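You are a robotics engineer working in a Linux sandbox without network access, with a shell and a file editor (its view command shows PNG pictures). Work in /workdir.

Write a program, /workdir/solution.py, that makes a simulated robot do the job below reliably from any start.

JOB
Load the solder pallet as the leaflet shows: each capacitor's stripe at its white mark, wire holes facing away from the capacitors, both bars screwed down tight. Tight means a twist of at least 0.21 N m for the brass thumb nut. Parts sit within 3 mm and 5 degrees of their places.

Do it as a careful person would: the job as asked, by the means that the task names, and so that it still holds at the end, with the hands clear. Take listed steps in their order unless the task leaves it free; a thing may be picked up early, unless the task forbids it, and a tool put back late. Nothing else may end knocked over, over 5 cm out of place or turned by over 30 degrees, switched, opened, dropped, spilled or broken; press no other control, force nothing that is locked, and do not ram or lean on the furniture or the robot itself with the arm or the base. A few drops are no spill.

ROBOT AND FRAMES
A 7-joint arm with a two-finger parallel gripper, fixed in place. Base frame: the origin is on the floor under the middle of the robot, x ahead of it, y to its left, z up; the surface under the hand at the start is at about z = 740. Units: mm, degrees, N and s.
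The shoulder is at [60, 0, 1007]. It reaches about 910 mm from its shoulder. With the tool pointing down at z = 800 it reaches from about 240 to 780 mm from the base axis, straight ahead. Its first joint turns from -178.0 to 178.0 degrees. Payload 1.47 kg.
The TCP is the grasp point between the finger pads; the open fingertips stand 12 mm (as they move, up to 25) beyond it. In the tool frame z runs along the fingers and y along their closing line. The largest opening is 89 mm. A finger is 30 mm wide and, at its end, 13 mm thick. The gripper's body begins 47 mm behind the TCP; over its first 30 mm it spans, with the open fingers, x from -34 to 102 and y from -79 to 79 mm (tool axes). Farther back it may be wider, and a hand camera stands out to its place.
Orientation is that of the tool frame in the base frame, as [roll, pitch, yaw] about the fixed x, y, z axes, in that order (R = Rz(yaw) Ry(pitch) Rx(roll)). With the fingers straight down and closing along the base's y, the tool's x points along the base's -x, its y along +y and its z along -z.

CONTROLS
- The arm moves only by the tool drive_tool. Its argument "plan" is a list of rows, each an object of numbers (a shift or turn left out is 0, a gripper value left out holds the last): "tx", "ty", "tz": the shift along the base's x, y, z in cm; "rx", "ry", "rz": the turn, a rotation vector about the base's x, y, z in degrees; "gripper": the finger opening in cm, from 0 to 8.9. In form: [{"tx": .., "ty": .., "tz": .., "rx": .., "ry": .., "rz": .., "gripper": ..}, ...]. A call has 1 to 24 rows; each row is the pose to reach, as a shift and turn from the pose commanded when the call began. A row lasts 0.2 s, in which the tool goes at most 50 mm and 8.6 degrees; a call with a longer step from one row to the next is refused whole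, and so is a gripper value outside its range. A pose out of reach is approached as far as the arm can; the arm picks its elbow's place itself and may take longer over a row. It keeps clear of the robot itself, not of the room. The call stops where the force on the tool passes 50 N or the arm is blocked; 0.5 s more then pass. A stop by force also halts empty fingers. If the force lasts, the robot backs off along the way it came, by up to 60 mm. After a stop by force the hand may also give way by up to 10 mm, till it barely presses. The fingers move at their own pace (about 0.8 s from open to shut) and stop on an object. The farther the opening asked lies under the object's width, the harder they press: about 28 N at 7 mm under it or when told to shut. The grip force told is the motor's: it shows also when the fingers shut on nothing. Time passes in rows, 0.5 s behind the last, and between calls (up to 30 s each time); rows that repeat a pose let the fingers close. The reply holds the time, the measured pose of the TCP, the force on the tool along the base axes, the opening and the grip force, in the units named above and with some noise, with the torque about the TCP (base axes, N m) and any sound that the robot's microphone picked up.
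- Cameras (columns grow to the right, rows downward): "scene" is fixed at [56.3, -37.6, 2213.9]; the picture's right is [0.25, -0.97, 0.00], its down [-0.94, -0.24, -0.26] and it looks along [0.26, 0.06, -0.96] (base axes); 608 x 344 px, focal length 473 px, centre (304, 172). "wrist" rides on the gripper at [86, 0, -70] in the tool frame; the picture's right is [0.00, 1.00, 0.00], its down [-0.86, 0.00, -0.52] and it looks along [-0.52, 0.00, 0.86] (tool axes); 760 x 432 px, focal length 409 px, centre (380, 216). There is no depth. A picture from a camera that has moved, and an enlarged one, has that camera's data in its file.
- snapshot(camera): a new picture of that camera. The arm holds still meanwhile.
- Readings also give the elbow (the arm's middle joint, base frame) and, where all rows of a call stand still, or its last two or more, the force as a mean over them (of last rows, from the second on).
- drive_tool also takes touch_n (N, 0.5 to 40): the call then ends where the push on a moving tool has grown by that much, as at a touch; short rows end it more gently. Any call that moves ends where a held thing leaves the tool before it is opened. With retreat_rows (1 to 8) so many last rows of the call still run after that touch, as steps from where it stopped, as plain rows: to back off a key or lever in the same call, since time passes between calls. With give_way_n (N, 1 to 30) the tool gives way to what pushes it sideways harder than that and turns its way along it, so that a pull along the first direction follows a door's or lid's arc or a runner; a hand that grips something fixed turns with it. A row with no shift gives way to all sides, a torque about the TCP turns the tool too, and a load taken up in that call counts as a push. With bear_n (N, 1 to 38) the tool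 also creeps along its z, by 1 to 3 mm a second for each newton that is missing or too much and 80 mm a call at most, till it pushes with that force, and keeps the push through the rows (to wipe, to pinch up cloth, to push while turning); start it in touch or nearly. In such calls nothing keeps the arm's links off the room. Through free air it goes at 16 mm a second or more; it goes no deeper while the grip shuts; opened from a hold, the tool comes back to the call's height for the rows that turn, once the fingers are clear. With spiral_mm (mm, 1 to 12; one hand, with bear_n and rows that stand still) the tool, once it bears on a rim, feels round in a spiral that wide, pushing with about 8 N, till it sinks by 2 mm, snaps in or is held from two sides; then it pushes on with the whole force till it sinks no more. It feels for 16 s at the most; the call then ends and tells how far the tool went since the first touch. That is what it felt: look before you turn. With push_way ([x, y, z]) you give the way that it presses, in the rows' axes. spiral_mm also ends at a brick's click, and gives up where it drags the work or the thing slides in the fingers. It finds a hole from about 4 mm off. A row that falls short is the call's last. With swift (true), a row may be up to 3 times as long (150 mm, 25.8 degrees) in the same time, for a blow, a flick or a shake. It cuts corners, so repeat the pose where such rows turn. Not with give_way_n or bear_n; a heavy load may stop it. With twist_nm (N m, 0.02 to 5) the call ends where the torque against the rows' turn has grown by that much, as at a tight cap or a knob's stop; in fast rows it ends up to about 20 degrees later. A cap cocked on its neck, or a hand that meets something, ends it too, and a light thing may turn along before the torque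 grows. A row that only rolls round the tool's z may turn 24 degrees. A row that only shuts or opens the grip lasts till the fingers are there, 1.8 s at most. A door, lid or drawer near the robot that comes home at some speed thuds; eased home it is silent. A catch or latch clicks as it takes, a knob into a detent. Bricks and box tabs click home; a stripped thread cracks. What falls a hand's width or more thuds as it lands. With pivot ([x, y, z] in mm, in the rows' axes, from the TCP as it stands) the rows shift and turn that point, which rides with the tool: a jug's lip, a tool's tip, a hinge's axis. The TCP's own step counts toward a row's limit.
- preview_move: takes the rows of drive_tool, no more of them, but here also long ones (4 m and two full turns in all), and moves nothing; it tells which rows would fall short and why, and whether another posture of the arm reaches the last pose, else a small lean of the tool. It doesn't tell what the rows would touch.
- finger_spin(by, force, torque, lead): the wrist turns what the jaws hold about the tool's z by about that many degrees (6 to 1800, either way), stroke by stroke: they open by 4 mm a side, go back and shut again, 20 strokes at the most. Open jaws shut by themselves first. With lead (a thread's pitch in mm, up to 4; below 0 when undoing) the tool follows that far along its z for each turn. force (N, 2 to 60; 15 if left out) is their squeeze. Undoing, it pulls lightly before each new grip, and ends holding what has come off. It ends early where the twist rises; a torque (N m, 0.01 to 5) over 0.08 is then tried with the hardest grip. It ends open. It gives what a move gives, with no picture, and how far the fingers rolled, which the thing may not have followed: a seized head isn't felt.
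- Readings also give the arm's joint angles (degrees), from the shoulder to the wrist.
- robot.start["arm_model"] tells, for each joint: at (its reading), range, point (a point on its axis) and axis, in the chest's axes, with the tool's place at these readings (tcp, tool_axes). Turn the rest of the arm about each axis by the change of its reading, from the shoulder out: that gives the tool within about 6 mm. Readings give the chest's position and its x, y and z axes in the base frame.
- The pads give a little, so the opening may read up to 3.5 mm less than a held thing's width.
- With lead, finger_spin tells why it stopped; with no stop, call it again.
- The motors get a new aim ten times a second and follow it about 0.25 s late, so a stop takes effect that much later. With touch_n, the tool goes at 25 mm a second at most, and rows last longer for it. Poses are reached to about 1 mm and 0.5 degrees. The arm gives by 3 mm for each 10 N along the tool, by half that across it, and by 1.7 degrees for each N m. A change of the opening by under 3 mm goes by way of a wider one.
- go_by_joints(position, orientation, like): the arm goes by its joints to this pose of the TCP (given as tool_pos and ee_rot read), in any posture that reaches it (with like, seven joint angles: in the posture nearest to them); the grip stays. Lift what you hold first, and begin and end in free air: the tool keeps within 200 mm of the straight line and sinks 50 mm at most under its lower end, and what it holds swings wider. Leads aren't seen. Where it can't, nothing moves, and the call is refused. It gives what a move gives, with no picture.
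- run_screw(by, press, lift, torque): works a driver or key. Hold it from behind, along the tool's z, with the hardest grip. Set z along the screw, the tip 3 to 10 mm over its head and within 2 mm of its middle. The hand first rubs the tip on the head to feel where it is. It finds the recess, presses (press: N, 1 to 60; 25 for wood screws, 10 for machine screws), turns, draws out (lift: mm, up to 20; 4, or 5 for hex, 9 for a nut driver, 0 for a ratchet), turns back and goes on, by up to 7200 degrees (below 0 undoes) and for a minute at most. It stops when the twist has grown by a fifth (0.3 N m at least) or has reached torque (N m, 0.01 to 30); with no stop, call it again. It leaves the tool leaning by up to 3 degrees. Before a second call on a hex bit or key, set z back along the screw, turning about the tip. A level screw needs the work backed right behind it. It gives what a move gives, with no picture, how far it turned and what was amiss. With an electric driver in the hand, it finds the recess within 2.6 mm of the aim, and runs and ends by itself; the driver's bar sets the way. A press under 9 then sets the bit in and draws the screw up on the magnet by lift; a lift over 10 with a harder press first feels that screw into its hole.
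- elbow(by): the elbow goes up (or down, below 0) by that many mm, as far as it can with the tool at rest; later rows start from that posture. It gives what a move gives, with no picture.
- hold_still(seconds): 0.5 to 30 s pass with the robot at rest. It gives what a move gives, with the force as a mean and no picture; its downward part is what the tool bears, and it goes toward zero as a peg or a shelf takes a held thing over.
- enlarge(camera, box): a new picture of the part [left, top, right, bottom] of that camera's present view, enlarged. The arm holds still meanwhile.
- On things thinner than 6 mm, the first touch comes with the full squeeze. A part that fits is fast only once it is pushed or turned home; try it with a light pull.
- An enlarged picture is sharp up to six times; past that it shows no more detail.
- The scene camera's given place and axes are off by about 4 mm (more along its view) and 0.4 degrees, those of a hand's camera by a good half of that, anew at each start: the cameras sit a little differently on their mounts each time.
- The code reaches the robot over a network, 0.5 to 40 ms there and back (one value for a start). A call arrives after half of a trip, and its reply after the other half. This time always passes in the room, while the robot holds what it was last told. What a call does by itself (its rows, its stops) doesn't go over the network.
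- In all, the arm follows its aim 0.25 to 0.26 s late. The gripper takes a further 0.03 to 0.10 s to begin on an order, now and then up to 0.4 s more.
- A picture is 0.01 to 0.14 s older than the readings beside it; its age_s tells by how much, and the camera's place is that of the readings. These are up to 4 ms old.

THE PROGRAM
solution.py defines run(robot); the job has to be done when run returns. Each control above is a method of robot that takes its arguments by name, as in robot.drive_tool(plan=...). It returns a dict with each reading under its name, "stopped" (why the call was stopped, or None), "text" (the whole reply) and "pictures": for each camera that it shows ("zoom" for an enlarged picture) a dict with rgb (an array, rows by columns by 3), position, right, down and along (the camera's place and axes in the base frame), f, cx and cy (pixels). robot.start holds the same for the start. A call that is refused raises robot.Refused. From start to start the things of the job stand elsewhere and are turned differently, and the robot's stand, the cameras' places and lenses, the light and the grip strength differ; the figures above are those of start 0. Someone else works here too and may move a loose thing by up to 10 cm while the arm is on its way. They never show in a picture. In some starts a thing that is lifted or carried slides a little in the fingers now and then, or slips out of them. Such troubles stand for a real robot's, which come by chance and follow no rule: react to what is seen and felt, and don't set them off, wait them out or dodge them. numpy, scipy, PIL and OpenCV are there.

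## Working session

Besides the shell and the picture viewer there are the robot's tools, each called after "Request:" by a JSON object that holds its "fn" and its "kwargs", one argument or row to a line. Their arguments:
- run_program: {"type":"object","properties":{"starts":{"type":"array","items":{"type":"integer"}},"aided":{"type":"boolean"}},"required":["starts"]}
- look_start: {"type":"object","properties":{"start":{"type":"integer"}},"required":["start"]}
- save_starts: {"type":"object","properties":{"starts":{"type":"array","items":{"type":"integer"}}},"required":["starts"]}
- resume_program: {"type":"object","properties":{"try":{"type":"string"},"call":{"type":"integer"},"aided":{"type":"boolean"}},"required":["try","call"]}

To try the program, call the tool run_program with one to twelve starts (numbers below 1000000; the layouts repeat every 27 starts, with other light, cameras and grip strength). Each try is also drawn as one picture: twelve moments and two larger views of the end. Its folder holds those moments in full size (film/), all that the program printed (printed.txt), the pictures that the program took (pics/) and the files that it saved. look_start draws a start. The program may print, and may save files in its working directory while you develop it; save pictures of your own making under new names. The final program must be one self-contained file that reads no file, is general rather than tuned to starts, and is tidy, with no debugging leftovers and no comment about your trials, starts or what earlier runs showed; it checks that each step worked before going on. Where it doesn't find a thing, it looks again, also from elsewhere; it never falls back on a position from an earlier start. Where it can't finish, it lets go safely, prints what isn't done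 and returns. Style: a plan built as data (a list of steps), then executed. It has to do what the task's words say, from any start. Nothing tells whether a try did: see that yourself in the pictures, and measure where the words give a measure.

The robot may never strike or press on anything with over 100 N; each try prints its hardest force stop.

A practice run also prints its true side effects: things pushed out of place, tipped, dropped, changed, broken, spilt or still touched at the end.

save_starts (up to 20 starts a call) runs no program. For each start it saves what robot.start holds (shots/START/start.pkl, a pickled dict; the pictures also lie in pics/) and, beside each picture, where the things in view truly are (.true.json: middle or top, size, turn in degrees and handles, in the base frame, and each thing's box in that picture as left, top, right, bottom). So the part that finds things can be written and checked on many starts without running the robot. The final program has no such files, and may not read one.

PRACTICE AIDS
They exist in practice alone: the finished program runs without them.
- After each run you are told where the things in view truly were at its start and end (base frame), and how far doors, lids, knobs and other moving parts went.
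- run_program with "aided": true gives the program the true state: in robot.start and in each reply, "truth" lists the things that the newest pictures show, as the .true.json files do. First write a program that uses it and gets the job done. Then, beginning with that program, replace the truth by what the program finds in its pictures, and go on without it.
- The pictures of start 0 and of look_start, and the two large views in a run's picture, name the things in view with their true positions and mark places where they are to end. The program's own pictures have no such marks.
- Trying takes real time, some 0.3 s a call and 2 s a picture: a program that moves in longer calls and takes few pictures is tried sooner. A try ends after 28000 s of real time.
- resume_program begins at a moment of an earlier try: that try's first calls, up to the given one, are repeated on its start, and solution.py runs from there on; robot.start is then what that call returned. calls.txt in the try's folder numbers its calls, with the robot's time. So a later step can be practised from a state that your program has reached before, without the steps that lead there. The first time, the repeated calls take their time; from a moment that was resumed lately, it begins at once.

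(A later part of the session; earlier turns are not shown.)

```bash
cd /workdir; cat src/00_head.py src/05_debug.py src/10_shapes.py src/15_models.py src/17_colour.py
```

```text
"""Loads the solder pallet: boards, relays, capacitors, terminal blocks, bars and thumb nuts.

Every thing is found by matching a model of its edges and colours with pictures of the wrist
camera. Poses are 4 x 4 matrices in the base frame; lengths are in mm and angles in degrees.
"""
from collections import namedtuple
from itertools import product

import cv2
import numpy as np
from scipy.optimize import minimize
from scipy.spatial import ConvexHull
from scipy.spatial.transform import Rotation

TABLE_Z = 740.0
SHOULDER = np.array([60.0, 0.0, 1007.0])
UP = np.array([0.0, 0.0, 1.0])


class Trouble(Exception):
    """A step did not work out; the message tells what was seen or felt."""


# ---------------------------------------------------------------- poses

def shift(x=0.0, y=0.0, z=0.0):
    pose = np.eye(4)
    pose[:3, 3] = x, y, z
    return pose


def spin(vector):
    """The pose that turns by a rotation vector."""
    pose = np.eye(4)
    pose[:3, :3] = Rotation.from_rotvec(vector, degrees=True).as_matrix()
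    return pose


def turn(axis, angle):
    return spin(np.eye(3)["xyz".index(axis)] * angle)


def inverse(pose):
    return np.linalg.inv(pose)


def carry(pose, points):
    return np.asarray(points, float) @ pose[:3, :3].T + pose[:3, 3]


def turn_between(a, b):
    """The rotation vector, in base axes, that takes pose a to pose b."""
    return Rotation.from_matrix(b[:3, :3] @ a[:3, :3].T).as_rotvec(degrees=True)


def turned_about(pose, point, vector):
    return shift(*point) @ spin(vector) @ shift(*-np.asarray(point)) @ pose


def norm(vector):
    return float(np.linalg.norm(vector))


def unit(vectors):
    return vectors / (np.linalg.norm(vectors, axis=-1, keepdims=True) + 1e-12)


def wrap(angle):
    return (angle + 180.0) % 360.0 - 180.0


def bearing(vector):
    return float(np.degrees(np.arctan2(vector[1], vector[0])))


def lean_of(pose):
    """The angle between the pose's z axis and the vertical."""
    return float(np.degrees(np.arccos(np.clip(pose[2, 2], -1, 1))))


def fingertip(gap):
    """How far the fingertips stand beyond the TCP; they swing on 55 mm links."""
    return np.sqrt(55.0 ** 2 - ((gap - 18.0) / 2) ** 2) - 29.7



import time as _time, pickle as _pickle  # debug
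_log = open("log.txt", "w") if __name__ != "__offline__" else None  # debug
def log(*words):  # debug
    text = " ".join(np.array2string(np.round(w, 2), suppress_small=True, max_line_width=200) if isinstance(w, np.ndarray) else f"{w:.2f}" if isinstance(w, float) else str(w) for w in words)  # debug
    print(text, file=_log, flush=True)  # debug
def brief(pose):  # debug
    return "(%.1f %.1f %.1f | %.1f lean %.1f)" % (*pose[:3, 3], bearing(pose[:3, 0]), min(lean_of(pose), 180 - lean_of(pose)) if abs(lean_of(pose) - 90) > 25 and pose[2, 2] < 0 else lean_of(pose))  # debug
_calls = [0]  # debug
def debug_call(arm, control, arguments, reply):  # debug
    _calls[0] += 1  # debug
    extra = {k: v for k, v in arguments.items() if k not in ("plan", "box", "camera")}  # debug
    text = reply.get("text", "")  # debug
    sound = [line for line in text.splitlines() if "sound" in line or "hear" in line]  # debug
    log("   #%d" % _calls[0], reply.get("clock"), control, len(arguments.get("plan", [])), extra or "", brief(arm.tool), "gap", arm.gap, "F", reply.get("force"), "q", np.round(reply.get("joint angles", [0])).astype(int), reply.get("stopped") or "", sound or "", text.replace("\n", "; ") if control in ("finger_spin", "go_by_joints") or "spiral_mm" in arguments else "")  # debug

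# ---------------------------------------------------------------- models of the things

def corners(x, y, length, width, z):
    return np.array([[x + i * length / 2, y + j * width / 2, z]
                     for i, j in ((-1, -1), (1, -1), (1, 1), (-1, 1))])


def circle(x, y, radius, z, count):
    angles = np.arange(count) * 2 * np.pi / count
    return np.stack([x + radius * np.cos(angles), y + radius * np.sin(angles), np.full(count, z)], 1)


def patch(x, y, length, width, z, columns, rows):
    u, v = np.meshgrid(np.linspace(-0.5, 0.5, columns) * length, np.linspace(-0.5, 0.5, rows) * width)
    return np.stack([x + u.ravel(), y + v.ravel(), np.full(u.size, z)], 1)


class Shape:
    """A thing's edges, coloured spots and convex solids, in its own frame (origin under its middle).

    Edge points lie step apart. Up to the height of its deck it is a floor that other things may lie on.
    """

    def __init__(self, step, deck=0.0):
        self.step, self.deck = step, deck
        self.points, self.tangents = np.zeros((0, 3)), np.zeros((0, 3))
        self.spots, self.colours = np.zeros((0, 3)), np.zeros(0, str)
        self.tubes, self.solids, self.vertices = [], [], np.zeros((0, 3))
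        self.planes = np.zeros((0, 14, 4))

    @property
    def middle(self):
        return (self.points.min(0) + self.points.max(0)) / 2

    def line(self, a, b):
        a, b = np.asarray(a, float), np.asarray(b, float)
        count = int(norm(b - a) / self.step + 0.37) + 1
        self.points = np.vstack([self.points, a + np.outer((np.arange(count) + 0.5) / count, b - a)])
        self.tangents = np.vstack([self.tangents, np.tile(unit(b - a), (count, 1))])

    def outline(self, points):
        for a, b in zip(points, np.roll(points, -1, 0)):
            self.line(a, b)

    def ring(self, x, y, radius, z):
        points = circle(x, y, radius, z, max(10, int(2 * np.pi * radius / self.step)))
        self.points = np.vstack([self.points, points])
        self.tangents = np.vstack([self.tangents, unit(np.cross(UP, points - [x, y, z]))])

    def paint(self, colour, points):
        self.spots = np.vstack([self.spots, points])
        self.colours = np.concatenate([self.colours, [colour] * len(points)])

    def solid(self, near, far):
        """A prism between two like outlines: it hides what is behind it and is in the hand's way."""
        vertices = np.vstack([near, far])
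        planes = np.unique(ConvexHull(vertices).equations.round(4), axis=0)
        self.planes = np.vstack([self.planes, [np.resize(planes, (14, 4))]])
        self.vertices = np.vstack([self.vertices, vertices])
        self.solids.append(vertices)

    def prism(self, near, far):
        self.solid(near, far)
        self.outline(near)
        self.outline(far)
        for a, b in zip(near, far):
            self.line(a, b)

    def box(self, x, y, length, width, low, high, edges=True):
        (self.prism if edges else self.solid)(corners(x, y, length, width, low), corners(x, y, length, width, high))

    def tube(self, x, y, radius, low, high):
        self.tubes.append((x, y, radius, low, high))
        self.solid(circle(x, y, radius, low, 12), circle(x, y, radius, high, 12))

    def fence(self, x, y, length, width, wall, low, high, bevel):
        """A low wall round a rectangular seat of the given inner size."""
        self.outline(corners(x, y, length + 2 * wall, width + 2 * wall, high))
        self.outline(corners(x, y, length + 2 * wall, width + 2 * wall, low))
        self.outline(corners(x, y, length, width, high - bevel))
        self.outline(corners(x, y, length, width, low))
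        for side in (-1, 1):
            self.box(x + side * (length + wall) / 2, y, wall, width + 2 * wall, low, high - bevel, False)
            self.box(x, y + side * (width + wall) / 2, length + 2 * wall, wall, low, high - bevel, False)

    def edges_from(self, eye):
        """Edge points and their tangents, with the contours of round bodies as the eye sees them."""
        points, tangents = [self.points], [self.tangents]
        for x, y, radius, low, high in self.tubes:
            towards = eye[:2] - [x, y]
            if norm(towards) > 1.5 * radius:
                count = int((high - low) / self.step + 0.37) + 1
                heights = low + (high - low) * (np.arange(count) + 0.5) / count
                for side in (-1, 1):
                    angle = np.radians(bearing(towards)) + side * np.arccos(radius / norm(towards))
                    points.append([x + radius * np.cos(angle), y + radius * np.sin(angle), 0] + np.outer(heights, UP))
                    tangents.append(np.tile(UP, (count, 1)))
        return np.vstack(points), np.vstack(tangents)

    def hides(self, points, eye, margin=-0.3):
        """Which lines of sight, from points to the eye (own frame), pass through a solid."""
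        normals = self.planes[..., :3].reshape(-1, 3).T
        offsets = self.planes[..., 3].ravel() - margin
        start = (points @ normals + offsets).reshape(len(points), len(self.planes), 14)
        rise = (eye @ normals + offsets).reshape(-1, 14) - start
        crossing = -start / np.where(abs(rise) < 1e-9, 1e-9, rise)
        entry = np.where(rise < 0, crossing, 0).max(2).clip(0)
        leaving = np.where(rise >= 0, crossing, 1).min(2).clip(None, 1)
        return (entry < leaving).any(1)



PLATE, BOARD, POST, BAR, STUD = 10.0, 1.6, 42.0, 12.0, 67.0
POCKETS = [(-69, 56), (69, 56), (-69, -56), (69, -56)]
RELAY_SEAT, CAPACITOR_SEAT, TERMINAL_SEAT = (-38, 0), (39, 18), (39, -25)
POST_ROWS, PIN_SPACING = (-107, 31), 113


def pallet_shape():
    """Seen from the robot, x runs to the right and y away; the yellow strip is at the near edge."""
    shape = Shape(5, 20)
    shape.box(0, 0, 299, 255, 0, PLATE)
    for x, y in POCKETS:
        shape.fence(x, y, 121.4, 81.4, 5, PLATE, PLATE + 4, 1.4)
        shape.paint("grey", patch(x, y, 90, 56, PLATE, 3, 3))
    shape.outline(corners(-37.5, -118.3, 105.6, 16.2, PLATE))
    shape.paint("yellow", patch(-37.5, -118.3, 96, 7, PLATE, 12, 2))
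    shape.outline(corners(90.1, -118.3, 55.5, 14.5, PLATE))
    shape.step = 2.5
    for x in POST_ROWS:
        for y in (-PIN_SPACING, 0, PIN_SPACING):
            shape.tube(x, y, 5.9, PLATE, POST)
            shape.tube(x, y, 2.9, POST, 57 if y else STUD - 1)
            shape.ring(x, y, 5.9, PLATE)
            shape.ring(x, y, 5.9, POST)
        shape.ring(x, 0, 2, STUD)
    return shape


def tray_shape():
    shape = Shape(8, 30)
    shape.box(0, 0, 219, 307, 0, 12)
    for x in (108, 38, -30, -108):
        shape.box(x, 0, 3.5, 299, 12, 18)
        shape.paint("dark", patch(x, 0, 0, 280, 18, 1, 8))
    for side in (-1, 1):
        shape.box(0, side * 151.4, 219, 4.3, 12, 20)
        shape.box(0, side * 165, 86, 22, 16, 25, False)
    for x in (73, 4, -69):
        shape.paint("pale", patch(x, 0, 40, 260, 12, 2, 6))
    return shape


def leaflet_shape():
    """The sheet stands on its lower edge and leans back."""
    shape = Shape(8)
    back = turn("x", 60)
    face = carry(back, corners(0, 148.5, 420, 297, 0))
    shape.solid(face, face * [1, 1, 0] + [0, 6, -1])
    shape.line(face[0], face[1])
    for foot, top in ((face[0], face[3]), (face[1], face[2])):
        shape.line(foot, (2 * foot + top) / 3)
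    for x in (-204, 204):
        shape.paint("pale", carry(back, patch(x, 55, 0, 90, 0, 1, 5)))
    shape.paint("pale", carry(back, patch(0, 50, 380, 84, 0, 10, 2)))
    return shape


def board_shape():
    shape = Shape(2.5, 10)
    shape.box(0, 0, 120, 80, 0, BOARD)
    shape.fence(*RELAY_SEAT, 32.7, 50.7, 3.3, BOARD, BOARD + 6.9, 1)
    shape.fence(*TERMINAL_SEAT, 26.6, 14.6, 3.3, BOARD, BOARD + 6, 1)
    shape.ring(*CAPACITOR_SEAT, 14.4, BOARD + 6.6)
    shape.ring(*CAPACITOR_SEAT, 11.35, BOARD + 5.6)
    shape.box(3, 0, 17.7, 26.3, BOARD, 25.6)
    for side in (-1, 1):
        shape.line([3 + side * 5.6, -13, 25.6], [3 + side * 5.6, 13, 25.6])
        shape.paint("pale", patch(-38 + side * 18.3, 0, 0, 48, BOARD + 6.9, 1, 4))
    shape.outline(corners(39, -0.2, 10.3, 8, BOARD))
    shape.paint("green", np.vstack([patch(0, 35, 108, 0, BOARD, 9, 1), patch(5, -34, 20, 0, BOARD, 3, 1),
                                    patch(-38, 0, 0, 40, BOARD, 1, 3), patch(56, 5, 0, 20, BOARD, 1, 3)]))
    shape.paint("yellow", patch(3, 0, 5, 20, 25.6, 2, 4))
    shape.paint("dark", circle(*CAPACITOR_SEAT, 13, BOARD + 6.6, 6))
    return shape


def relay_shape(colour):
    shape = Shape(2)
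    shape.box(0, 0, 31.6, 49.6, 0.2, 29.6)
    shape.paint(colour, np.vstack([patch(0, 0, 27, 44, 29.6, 2, 5), patch(0, 0, 10, 44, 29.6, 2, 2), patch(0, 0, 20, 36, 0.2, 3, 4),
                                   *[patch(0, 0, 31.6, 36, z, 2, 3) for z in (11, 23)],
                                   *[patch(0, 0, 20, 49.6, z, 2, 2) for z in (11, 23)]]))
    return shape


def capacitor_shape():
    """The stripe is on the side of -y."""
    shape = Shape(1.5)
    shape.tube(0, 0, 10.9, 0.3, 28.5)
    shape.ring(0, 0, 10.8, 0.3)
    shape.ring(0, 0, 10.9, 28.5)
    shape.ring(0, 0, 8.45, 30)
    shape.paint("pale", np.vstack([circle(0, 0, 6, 30, 6), circle(0, 0, 2.5, 30, 3)]))
    shape.paint("dark", circle(0, 0, 6, 0.2, 8))
    sleeve = np.vstack([circle(0, 0, 11, 8, 12), circle(0, 0, 11, 24, 12), circle(0, 0, 9.8, 29.6, 12)])
    shape.paint("maroon", sleeve[sleeve[:, 1] > -7])
    return shape


def terminal_shape():
    """The wire holes are on the side of -y, under the sloping edge."""
    shape = Shape(1.5)
    profile = [(-6.9, 0), (6.9, 0), (6.9, 19.9), (-2, 19.9), (-6.9, 15)]
    shape.prism(*(np.column_stack([np.full(5, x), profile]) for x in (-12.9, 12.9)))
    for x in (-9, -3, 3, 9):
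        shape.ring(x, 2.65, 2.1, 20.2)
        shape.paint("pale", [[x, 2.65, 20.4]])
        shape.paint("dark", [[x, -7, 8]])
    shape.paint("lime", np.vstack([patch(0, -1.5, 18, 0, 20, 4, 1), patch(0, -4.5, 18, 0, 17.5, 4, 1)]))
    shape.paint("green", np.vstack([patch(0, 0, 18, 7, 0, 4, 2), patch(0, -7, 18, 0, 13, 4, 1),
                                    *[patch(0, 7, 18, 0, z, 4, 1) for z in (8, 15)],
                                    *[patch(0, 0, 26, 6, z, 2, 2) for z in (6, 13)]]))
    return shape


def bar_shape():
    shape = Shape(3)
    shape.box(0, 0, 23.7, 246, 0, 11.7)
    for y in (-PIN_SPACING, 0, PIN_SPACING):
        shape.ring(0, y, 3.7, 11.8)
        shape.ring(0, y, 3.7, -0.1)
    for z in (0, 11.8):
        shape.paint("red", patch(0, 0, 15, 230, z, 2, 12))
    shape.paint("red", patch(0, 0, 24, 230, 6, 2, 8))
    return shape


def nut_shape():
    shape = Shape(1.5)
    shape.tube(0, 0, 13.7, 6.5, 18.3)
    shape.tube(0, 0, 7.7, 0, 6.5)
    for radius, z in ((13.7, 18.3), (3.3, 18.3), (13.7, 6.5), (7.7, 0), (3.3, 0)):
        shape.ring(0, 0, radius, z)
    shape.paint("yellow", np.vstack([circle(0, 0, 10.5, 18.3, 8), circle(0, 0, 6.5, 18.3, 6),
                                    circle(0, 0, 13.8, 12.5, 8), circle(0, 0, 11, 6.5, 8)]))
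    return shape


PALLET, TRAY, LEAFLET = pallet_shape(), tray_shape(), leaflet_shape()

# count: how many there are. colour, blob: the patch (and its radius) that gives one away from afar.
# period: the turn after which it looks the same, 0 if round. rests: how it can lie, upright first.
# grips: (the closing line's bearing in its own frame, or None for its z; the width there); middle: of the grip.
Kind = namedtuple("Kind", "name shape count colour blob period rests grips middle")
UPRIGHT, OVERTURNED = np.eye(4), turn("x", 180)


def relay_kind(colour, count):
    return Kind(f"{colour} relay", relay_shape(colour), count, colour, 16, 180,
                [UPRIGHT, turn("y", 90), turn("x", 90), OVERTURNED], [(0, 32), (90, 50), (None, 30)], (0, 0, 14))


BOARDS = Kind("board", board_shape(), 4, "green", 36, 360, [UPRIGHT], [(90, 26.2), (0, 18)], (3, 0, 13))
BLUE_RELAYS, BLACK_RELAYS, SPARE_RELAYS = relay_kind("blue", 2), relay_kind("black", 2), relay_kind("orange", 1)
CAPACITORS = Kind("capacitor", capacitor_shape(), 4, "maroon", 10, 0, [UPRIGHT, turn("x", 90), OVERTURNED],
                  [*((angle, 22) for angle in range(0, 180, 15)), (None, 30)], (0, 0, 15))
TERMINALS = Kind("terminal block", terminal_shape(), 4, "lime", 8, 360,
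                 [UPRIGHT, turn("x", -90), turn("x", 90), turn("y", 90), turn("y", -90), OVERTURNED],
                 [(0, 26), (90, 14), (None, 20)], (0, 0, 10))
BARS = Kind("bar", bar_shape(), 2, "red", 11, 180, [UPRIGHT, turn("y", 90)], [(0, 24), (None, 12)], (0, 0, 4.5))
NUTS = Kind("thumb nut", nut_shape(), 2, "yellow", 12, 0, [UPRIGHT, OVERTURNED, turn("x", 90)],
            [*((angle, 27.4) for angle in range(0, 180, 15)), (None, 18.3)], (0, 0, 9))
KINDS = [BOARDS, BARS, SPARE_RELAYS, BLUE_RELAYS, NUTS, TERMINALS, BLACK_RELAYS, CAPACITORS]


# ---------------------------------------------------------------- pictures and matching

# Hue, saturation and brightness of each colour, as (none, full, full, none); the pallet's brightness is 1.
ANY = (-999, -998, 998, 999)
COLOURS = {
    "grey": (ANY, (-2, -1, 0.25, 0.35), (0.5, 0.7, 1.4, 1.7)),
    "pale": (ANY, (-2, -1, 0.17, 0.25), (0.9, 1.25, 98, 99)),
    "dark": (ANY, ANY, (-2, -1, 0.7, 1.0)),
    "black": (ANY, (-2, -1, 0.22, 0.35), (-2, -1, 0.75, 1.15)),
    "red": ((-25, -12, 12, 20), (0.3, 0.5, 2, 3), (0.3, 0.5, 98, 99)),
    "maroon": ((-45, -25, 22, 36), (0.07, 0.17, 0.6, 0.75), (-2, -1, 1.2, 1.7)),
    "orange": ((10, 17, 31, 37), (0.35, 0.5, 2, 3), (0.5, 0.9, 98, 99)),
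    "yellow": ((26, 34, 62, 75), (0.3, 0.5, 2, 3), ANY),
    "lime": ((85, 100, 130, 144), (0.12, 0.3, 2, 3), ANY),
    "green": ((85, 100, 160, 180), (0.1, 0.28, 2, 3), ANY),
    "blue": ((206, 214, 240, 260), (0.17, 0.36, 2, 3), ANY),
}


def likeness(rgb, colour, grey):
    """How much each pixel looks like a colour, 0 to 1; grey is the pallet's colour in this light."""
    balanced = (rgb * np.array([1.04, 1.0, 0.88]) / grey).astype(np.float32)
    hsv = cv2.cvtColor(balanced.reshape(1, -1, 3), cv2.COLOR_RGB2HSV).reshape(rgb.shape)
    hsv[..., 0] = (hsv[..., 0] + 60) % 360 - 60
    return np.prod([np.interp(hsv[..., i], bounds, (0, 1, 1, 0)) for i, bounds in enumerate(COLOURS[colour])],
                   axis=0, dtype=np.float32)
```

```bash
cd /workdir; cat src/20_vision.py src/25_scene.py
```

```text
def finger_shape(gap):
    shape = Shape(50, -99)
    for side in (-1, 1):
        shape.box(0, side * (gap / 2 + 7.5), 33, 14.5, -45, fingertip(gap) + 0.5, False)
        shape.box(0, side * (gap / 2 + 16), 36, 30, -45, fingertip(gap) - 33, False)
    return shape


class Picture:
    """A picture with its camera's pose, and the hand as it stood when it was taken."""

    def __init__(self, data, tool, gap):
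        self.rgb = cv2.GaussianBlur(np.asarray(data["rgb"], np.float32), (0, 0), 0.6)
        self.f, self.centre = data["f"], np.array([data["cx"], data["cy"]]) - 0.5
        self.told = shift(*data["position"])
        self.told[:3, :3] = Rotation.from_matrix(np.stack([data["right"], data["down"], data["along"]], 1)).as_matrix()
        self.camera = self.told
        self.tool = tool
        self.blockers = [(finger_shape(gap), tool)]
        self.grey = np.full(3, 110.0)

    @property
    def eye(self):
        return self.camera[:3, 3]

    def project(self, points):
        local = carry(inverse(self.camera), points)
        return self.centre + self.f * local[..., :2] / np.maximum(local[..., 2:], 1.0)

    def on_level(self, pixels, z):
        """The points at height z that these pixels show."""
        flat = (np.asarray(pixels, float) - self.centre) / self.f
        rays = np.concatenate([flat, np.ones_like(flat[..., :1])], -1) @ self.camera[:3, :3].T
        return self.eye + rays * (z - self.eye[2]) / rays[..., 2:]

    def scale(self, points):
        """Pixels for each mm at these points."""
        return self.f / np.maximum((np.asarray(points) - self.eye) @ self.camera[:3, 2], 1.0)

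    def shows(self, points, others=()):
        """Which points lie in the picture, hidden by neither the fingers nor the other things."""
        if others is None:
            return np.ones(len(points), bool)
        pixels = self.project(points)
        seen = ((pixels > 3) & (pixels < np.array(self.rgb.shape[1::-1]) - 4)).all(1)
        for shape, pose in [*self.blockers, *others]:
            back = inverse(pose)
            seen[seen] = ~shape.hides(carry(back, points[seen]), carry(back, self.eye), 0.3)
        return seen

    def clear_of(self, others):
        """A mask of the picture without the fingers and the other things."""
        mask = np.ones(self.rgb.shape[:2], np.float32)
        for shape, pose in [*self.blockers, *others]:
            for solid in (solid for solid in shape.solids if solid[:, 2].max() > shape.deck):
                pixels = self.project(carry(pose, solid)).clip(-2e4, 2e4)
                cv2.fillConvexPoly(mask, cv2.convexHull(np.rint(pixels).astype(np.int32)), 0)
        return cv2.erode(mask, np.ones((3, 3)))

    def colours_at(self, pixels):
        pixels = np.asarray(pixels, np.float32)
        flat = pixels.reshape(len(pixels), -1, 2)
        values = cv2.remap(self.rgb, flat, None, cv2.INTER_LINEAR, borderMode=cv2.BORDER_REPLICATE)
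        return values.reshape(*pixels.shape[:-1], 3)

    def edges_of(self, shape, pose, others=()):
        """The visible edge points of a thing (base frame) and their normals in the picture."""
        eye = carry(inverse(pose), self.eye)
        points, tangents = shape.edges_from(eye)
        keep = ~shape.hides(points, eye)
        points, tangents = carry(pose, points[keep]), tangents[keep] @ pose[:3, :3].T
        along = self.project(points + tangents) - self.project(points)
        keep = self.shows(points, others) & (np.linalg.norm(along, axis=1) > 0.3 * self.scale(points))
        return points[keep], unit(along[keep])[:, ::-1] * [-1, 1]

    def spots_of(self, shape, pose, others=()):
        keep = ~shape.hides(shape.spots, carry(inverse(pose), self.eye))
        points, colours = carry(pose, shape.spots[keep]), shape.colours[keep]
        keep = self.shows(points, others)
        return points[keep], colours[keep]


def steps_across(picture, points, normals, reach):
    """For each edge point the four plainest colour steps along its normal: offsets (mm), strengths."""
    scale = picture.scale(points)
    stride = max(0.7, reach * float(np.median(scale)) / 18)
    half = int(reach * np.median(scale) / stride) + 4
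    offsets = np.arange(-half, half + 1) * stride
    sideways = np.linspace(-1, 1, 5)[:, None] * np.clip(0.4 * scale, 1.0, 3.0)[:, None, None] * (normals[:, None, ::-1] * [-1, 1])
    pixels = (picture.project(points)[:, None, None] + offsets[:, None, None] * normals[:, None, None] + sideways[:, None])
    profile = picture.colours_at(pixels).mean(2)
    step = np.linalg.norm(profile[:, 2:] - profile[:, :-2], axis=2) / (2 * min(stride, 1.5))
    step /= profile[:, 1:-1].mean(2) + 0.5 * picture.grey.mean()
    before, peak, after = step[:, :-2], step[:, 1:-1], step[:, 2:]
    place = offsets[2:-2] + stride * (0.5 * (after - before) / (2 * peak - before - after + 1e-9)).clip(-1, 1)
    strength = np.where((peak >= before) & (peak > after), peak ** 2 / (peak ** 2 + 0.035 ** 2), 0)
    best = np.argsort(-strength, 1)[:, :4]
    return np.take_along_axis(place, best, 1) / scale[:, None], np.take_along_axis(strength, best, 1)


def sight_normals(picture, points, normals):
    """The directions in the room in which a shift of a point moves it along its normal in the picture."""
    flat = (picture.project(points) - picture.centre) / picture.f
    return np.column_stack([normals, -(normals * flat).sum(1)]) @ picture.camera[:3, :3].T


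def solve_steps(jacobian, offsets, strengths, start, spread, widths):
    """The change of the unknowns that lays the edges on the colour steps, narrowing in on them."""
    change = np.zeros(len(spread))
    prior = np.diag(1 / np.maximum(spread, 1e-4) ** 2)
    for width in widths:
        misses = offsets - (jacobian @ change)[:, None]
        weights = strengths * np.exp(-0.5 * (misses / width) ** 2)
        weights /= weights.sum(1, keepdims=True) + 0.25
        weighted = jacobian.T / (8 * width ** 2)
        change += np.linalg.solve((weighted * weights.sum(1)) @ jacobian + prior,
                                  weighted @ (weights * misses).sum(1) - prior @ (start + change))
    return change


FLAT = (5, 5, 0, 0, 0, 10)
FREE = (5, 5, 5, 10, 10, 10)


def refine(shape, pose, pictures, spread=FLAT, axes=np.eye(3), reach=2.0, others=()):
    """Fits a pose to the edges; spread tells how far it may shift along and turn about the axes."""
    spread, total = np.array(spread, float), np.zeros(6)
    for reach in (reach, reach / 2, reach / 3):
        pivot = carry(pose, shape.middle)
        rows, finest = [], 0.12
        for picture in pictures:
            points, normals = picture.edges_of(shape, pose, others)
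            if len(points) >= 8:
                sight = sight_normals(picture, points, normals)
                jacobian = np.hstack([sight @ axes, np.radians(np.cross(points - pivot, sight) @ axes)])
                rows.append((jacobian, *steps_across(picture, points, normals, reach)))
                finest = max(finest, 0.8 / picture.scale(pivot))
        if not rows:
            break
        widths = np.geomspace(max(reach / 2, finest), max(reach / 5, finest), 8)
        change = solve_steps(*map(np.vstack, zip(*rows)), total, spread, widths)
        pose = shift(*axes @ change[:3]) @ turned_about(pose, pivot, axes @ change[3:])
        total += change
    return pose


def agreement(shape, pose, pictures, others=()):
    """How well the pictures bear out a pose, 0 to 1, by its edges and by its colours."""
    edges, spots = [], []
    for picture in pictures:
        points, normals = picture.edges_of(shape, pose, others)
        if len(points):
            width = np.maximum(0.4, 1.1 / picture.scale(points))[:, None]
            offsets, strengths = steps_across(picture, points, normals, 1.5 * float(width.mean()))
            edges.extend((strengths * np.exp(-0.5 * (offsets / width) ** 2)).max(1))
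        points, colours = picture.spots_of(shape, pose, others)
        for colour in set(colours):
            spots.extend(likeness(picture.colours_at(picture.project(points[colours == colour])), colour, picture.grey))
    return (float(np.mean(edges)), float(np.mean(spots))) if len(edges) > 15 and len(spots) > 3 else (0.0, 0.0)


def search(shape, poses, picture, radius, grain, others=(), keep=1):
    """Slides each pose up to radius over the picture, in steps of about grain; gives the best few."""
    middle = carry(poses[0], shape.middle)
    zoom = min(1.0, 1 / (grain * picture.scale(middle)))
    span = int(radius * picture.scale(middle) * zoom) + 1
    outline = picture.project(np.vstack([carry(pose, np.vstack([shape.points, shape.spots])) for pose in poses]))
    size = np.array(picture.rgb.shape[1::-1])
    corner = np.floor(np.maximum(outline.min(0), -size) * zoom).astype(int) - span - 4
    extent = np.ceil(np.minimum(outline.max(0), 2 * size) * zoom).astype(int) + span + 5 - corner
    if extent.min() < 2 * span + 2:
        return []
    warp = np.array([[zoom, 0, -corner[0]], [0, zoom, -corner[1]]], float)
    smooth = cv2.GaussianBlur(picture.rgb, (0, 0), 0.4 / zoom) if zoom < 0.8 else picture.rgb
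    rgb = cv2.warpAffine(smooth, warp, tuple(map(int, extent)), borderMode=cv2.BORDER_REPLICATE)
    inside = cv2.warpAffine(picture.clear_of(others), warp, tuple(map(int, extent)))
    dx, dy = (cv2.Sobel(rgb, -1, *order) / 8 for order in ((1, 0), (0, 1)))
    light = (rgb.mean(2) + 0.5 * picture.grey.mean()) ** 2
    xx, xy, yy = ((a * b).sum(2) / light for a, b in ((dx, dx), (dx, dy), (dy, dy)))
    maps = {}
    for way in range(12):
        c, s = np.cos(way * np.pi / 12), np.sin(way * np.pi / 12)
        share = (c * c * xx + 2 * c * s * xy + s * s * yy) / (xx + yy + 1e-9)
        strength = (share ** 4 * (xx + yy) / (xx + yy + 0.05 ** 2)).astype(np.float32)
        maps[way] = (strength - 0.6 * cv2.GaussianBlur(strength, (0, 0), 3)) * inside
    for colour in set(shape.colours):
        maps[colour] = likeness(rgb, colour, picture.grey) * inside

    def summed(points, keys):
        total, count = np.zeros((2 * span + 1,) * 2, np.float32), 1e-9
        for (u, v), key in zip(np.rint(picture.project(points) * zoom).astype(int) - corner - span, keys):
            if 0 <= u < extent[0] - 2 * span and 0 <= v < extent[1] - 2 * span:
                total += maps[key][v:v + 2 * span + 1, u:u + 2 * span + 1]
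                count += 1
        return total / count

    found = []
    for pose in poses:
        points, normals = picture.edges_of(shape, pose, None)
        if len(points) < 12:
            continue
        few = slice(None, None, len(points) // 300 + 1)
        ways = np.rint(np.arctan2(normals[:, 1], normals[:, 0]) * 12 / np.pi).astype(int) % 12
        scores = summed(points[few], ways[few]) + 0.5 * summed(*picture.spots_of(shape, pose, None))
        v, u = np.unravel_index(scores.argmax(), scores.shape)
        middle = carry(pose, shape.middle)
        moved = picture.on_level(picture.project(middle) + np.array([u - span, v - span]) / zoom, middle[2])
        found.append((float(scores[v, u]), shift(*moved - middle) @ pose))
    return sorted(found, key=lambda item: -item[0])[:keep]



def calibrate(shape, pose, pictures):
    """How the camera really sits on its mount, and the pose of a thing that all pictures show."""
    def poses(values):
        return shift(*values[:3]) @ spin(values[3:6]), shift(*values[6:8]) @ pose @ turn("z", values[8])

    def misses(values):
        mount, thing = poses(values)
        parts = [values[:6] / [3, 3, 3, 0.3, 0.3, 0.3] * 0.1]
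        for picture, points, pixels, scale in seen:
            picture.camera = picture.told @ mount
            parts.append(np.sqrt(np.mean(((picture.project(carry(thing, points)) - pixels) / scale) ** 2, keepdims=True))[0])
        return np.concatenate(parts)

    values = np.zeros(9)
    for radius in (14, 0):
        seen = []
        for picture in pictures:
            fitted = poses(values)[1]
            if radius:
                fitted = search(shape, [shift(z=z) @ fitted for z in (-3, 0, 3)], picture, radius, 1.2)[0][1]
            for reach in (2.5, 1.5):
                fitted = refine(shape, fitted, [picture], (3, 3, 3, 0.5, 0.5, 0.7), reach=reach)
            points = picture.edges_of(shape, fitted)[0][::5]
            seen.append((picture, carry(inverse(fitted), points), picture.project(points), picture.scale(points)[:, None]))
        values = minimize(lambda values: np.log1p((misses(values) / 0.6) ** 2).sum(), values).x
    return (*poses(values), misses(values)[6:])


# ---------------------------------------------------------------- what lies where

SURE, LIKELY = 0.45, 0.27
MAP_CORNER, MAP_SIZE = np.array([-200, -1100]), (1500, 2200)


class Thing:
    def __init__(self, kind, pose, score):
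        self.kind, self.pose, self.score = kind, pose, score
        self.seated = False
        self.failures = 0

    @property
    def middle(self):
        return carry(self.pose, self.kind.shape.middle)


def paint_heights(heights, shape, pose):
    """Raises a map of heights (1 mm cells) to the upper side of a thing."""
    for solid, planes in zip(shape.solids, shape.planes):
        cells = carry(pose, solid)[:, :2] - MAP_CORNER
        low, high = (np.clip(corner, 0, MAP_SIZE).astype(int) for corner in (cells.min(0), cells.max(0) + 2))
        x, y = np.mgrid[low[0]:high[0], low[1]:high[1]] + MAP_CORNER[:, None, None]
        top, bottom = np.full(x.shape, 2000.0), np.zeros(x.shape)
        for a, b, c, d in planes @ inverse(pose):
            level = (0.4 - d - a * x - b * y) / (c if abs(c) > 1e-6 else 1e-6)
            top, bottom = (np.minimum(top, level), bottom) if c >= -1e-6 else (top, np.maximum(bottom, level))
        region = heights[low[0]:high[0], low[1]:high[1]]
        np.maximum(region, np.where(top >= bottom, top - 0.4, 0), out=region, casting="unsafe")


def heights_at(heights, points):
    cells = np.rint(np.asarray(points)[..., :2] - MAP_CORNER).astype(int).clip(0, np.array(MAP_SIZE) - 1)
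    return heights[cells[..., 0], cells[..., 1]]


def resting(shape, rest, yaw, point):
    """The pose in which a thing lies in this way with its middle over a point of the floor."""
    pose = turn("z", yaw) @ rest
    return shift(*(point - [*carry(pose, shape.middle)[:2], carry(pose, shape.vertices)[:, 2].min()])) @ pose


def score_of(shape, pose, pictures, others=()):
    return float(np.prod(agreement(shape, pose, pictures, others)))


def best_of(found):
    return max(found, key=lambda item: item[0], default=(0.0, None))


class Scene:
    """The fixtures and the parts as they were last seen."""

    def __init__(self):
        self.fixtures = {}
        self.things = []
        self.ground = np.full(MAP_SIZE, TABLE_Z, np.float32)

    def of_kind(self, kind):
        return [thing for thing in self.things if thing.kind is kind]

    def bodies(self, near=None, without=None):
        things = [thing for thing in self.things if thing is not without and (near is None or norm(thing.middle - near) < 190)]
        return [*self.fixtures.items(), *((thing.kind.shape, thing.pose) for thing in things)]

    def heights(self, without=None):
        heights = self.ground.copy()
        for shape, pose in self.bodies(without=without)[len(self.fixtures):]:
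            paint_heights(heights, shape, pose)
        return heights

    def add_fixture(self, shape, pose):
        self.fixtures[shape] = pose
        self.ground[:] = TABLE_Z
        for body in self.fixtures.items():
            paint_heights(self.ground, *body)

    def find_fixture(self, shape, pictures, yaws):
        """The best fit of a large thing anywhere in the pictures: (score, pose)."""
        others, found, fits = [body for body in self.fixtures.items() if body[0] is not shape], [], []
        for picture in pictures:
            for column in (0.25, 0.5, 0.75):
                middle = picture.on_level(np.array(picture.rgb.shape[1::-1]) * [column, 0.45], TABLE_Z)
                poses = [shift(*middle) @ turn("z", yaw) for yaw in yaws]
                found += [(*item, picture) for item in search(shape, poses, picture, 150, 3.5, others)]
        for _, pose, picture in sorted(found, key=lambda item: -item[0])[:8]:
            for radius, grain in ((50, 3), (12, 1.5)):
                poses = [pose @ turn("z", step * grain / 2) for step in range(-3, 4)]
                pose = best_of([(-9, pose), *search(shape, poses, picture, radius, grain, others)])[1]
            pose = refine(shape, pose, pictures, reach=4, others=others)
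            middles = carry(inverse(pose), np.array([other[:3, 3] for _, other in others] + [SHOULDER * [1, 1, 0]]))
            if not shape.hides(middles, np.array([0, 0, 1e5])).any():
                fits.append((score_of(shape, pose, pictures, others), pose))
        return best_of(fits)

    def floors_near(self, point, radius):
        """The heights of the larger level surfaces round a point."""
        levels = np.rint(heights_at(self.ground, point + patch(0, 0, 2 * radius, 2 * radius, 0, 9, 9)))
        floors = [float(level) for level in np.unique(levels) if (levels == level).mean() > 0.15 and level < TABLE_Z + 14]
        return [floor for floor in floors if not any(0 < other - floor < 3 for other in floors)] or [TABLE_Z]

    def fit(self, kind, rests, picture, pixel, radius, pictures, without=None):
        """The best fit of a part that shows near a pixel and lies in one of these ways: (score, pose)."""
        shape, fits = kind.shape, []
        point = picture.on_level(pixel, TABLE_Z + 20)
        others = self.bodies(point, without)
        step = 280 / np.linalg.norm(shape.vertices - shape.middle, axis=1).max()
        for floor in self.floors_near(point, 18):
            spot = picture.on_level(pixel, floor + 1.4 * shape.middle[2]) * [1, 1, 0] + floor * UP
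            for rest in rests:
                period = kind.period if abs(rest[2, 2]) > 0.5 else 360
                poses = [resting(shape, rest, yaw, spot) for yaw in np.arange(0, period or 1, step)]
                for _, pose in search(shape, poses, picture, radius, 1.3, others, keep=3):
                    pose = refine(shape, pose, pictures, reach=2.5, others=others)
                    afloat = abs(np.median(heights_at(self.ground, carry(pose, shape.points))) - floor) > 3
                    in_view = max(np.mean(picture.shows(carry(pose, shape.spots), others)) for picture in pictures)
                    fits.append((score_of(shape, pose, pictures, others) * (0.8 if afloat else 1) * min(1, in_view / 0.6), pose))
        return best_of(fits)

    def identify(self, kind, picture, pixel, radius, pictures, without=None):
        """Fits a part upright, and failing that lying or leaning."""
        best = self.fit(kind, kind.rests[:1], picture, pixel, radius, pictures, without)
        if best[0] < SURE:
            score, pose = self.fit(kind, kind.rests[1:], picture, pixel, radius, pictures, without)
            best = best_of([best, (0.85 * score, pose)])
        return best

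    def blobs(self, kind, pictures):
        """Patches of a kind's colour that belong to nothing known, the plainest first: (picture, pixel)."""
        found = []
        for picture in pictures:
            size = np.array(picture.rgb.shape[1::-1])
            sigma = 0.6 * kind.blob * picture.scale(picture.on_level(size / 2, TABLE_Z + 20))
            like = likeness(picture.rgb, kind.colour, picture.grey) * picture.clear_of(self.bodies())
            cell = int(sigma / 4) + 1
            like = cv2.blur(like, (cell, cell))[::cell, ::cell]
            heat = cv2.GaussianBlur(like, (0, 0), sigma / cell) - 0.8 * cv2.GaussianBlur(like, (0, 0), 2.5 * sigma / cell)
            for row, column in np.argwhere((heat >= cv2.dilate(heat, np.ones((11, 11)))) & (heat > 0.06)):
                pixel = np.array([column, row]) * cell
                point = picture.on_level(pixel, TABLE_Z + 20)
                if point[0] > 130 and norm(point - SHOULDER) < 1000:
                    whole = picture.shows(point + circle(0, 0, kind.blob + 18, 0, 8)).mean()
                    found.append((heat[row, column] * whole ** 2, picture, pixel))
        return [item[1:] for item in sorted(found, key=lambda item: -item[0])]

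    def detect(self, kind, pictures, tries=8):
        """Adds the parts of a kind that the pictures show, till all are accounted for."""
        reach = 130 if kind is BARS else kind.blob + 4
        for picture, pixel in self.blobs(kind, pictures):
            if tries == 0 or sum(thing.score >= SURE for thing in self.of_kind(kind)) >= kind.count:
                break
            if picture.clear_of(self.bodies())[pixel[1], pixel[0]]:
                point = picture.on_level(pixel, TABLE_Z + 20)
                showing = [other for other in pictures if other is picture or other.shows(point[None])[0]]
                score, pose = self.identify(kind, picture, pixel, reach, showing)
                log("  blob", kind.name, point[:2].round(), score, brief(pose) if pose is not None else "")  # debug
                if score >= LIKELY:
                    self.things.append(Thing(kind, pose, score))
                tries -= score < SURE
        for thing in sorted(self.of_kind(kind), key=lambda thing: -thing.score)[kind.count:]:
            self.things.remove(thing)
```

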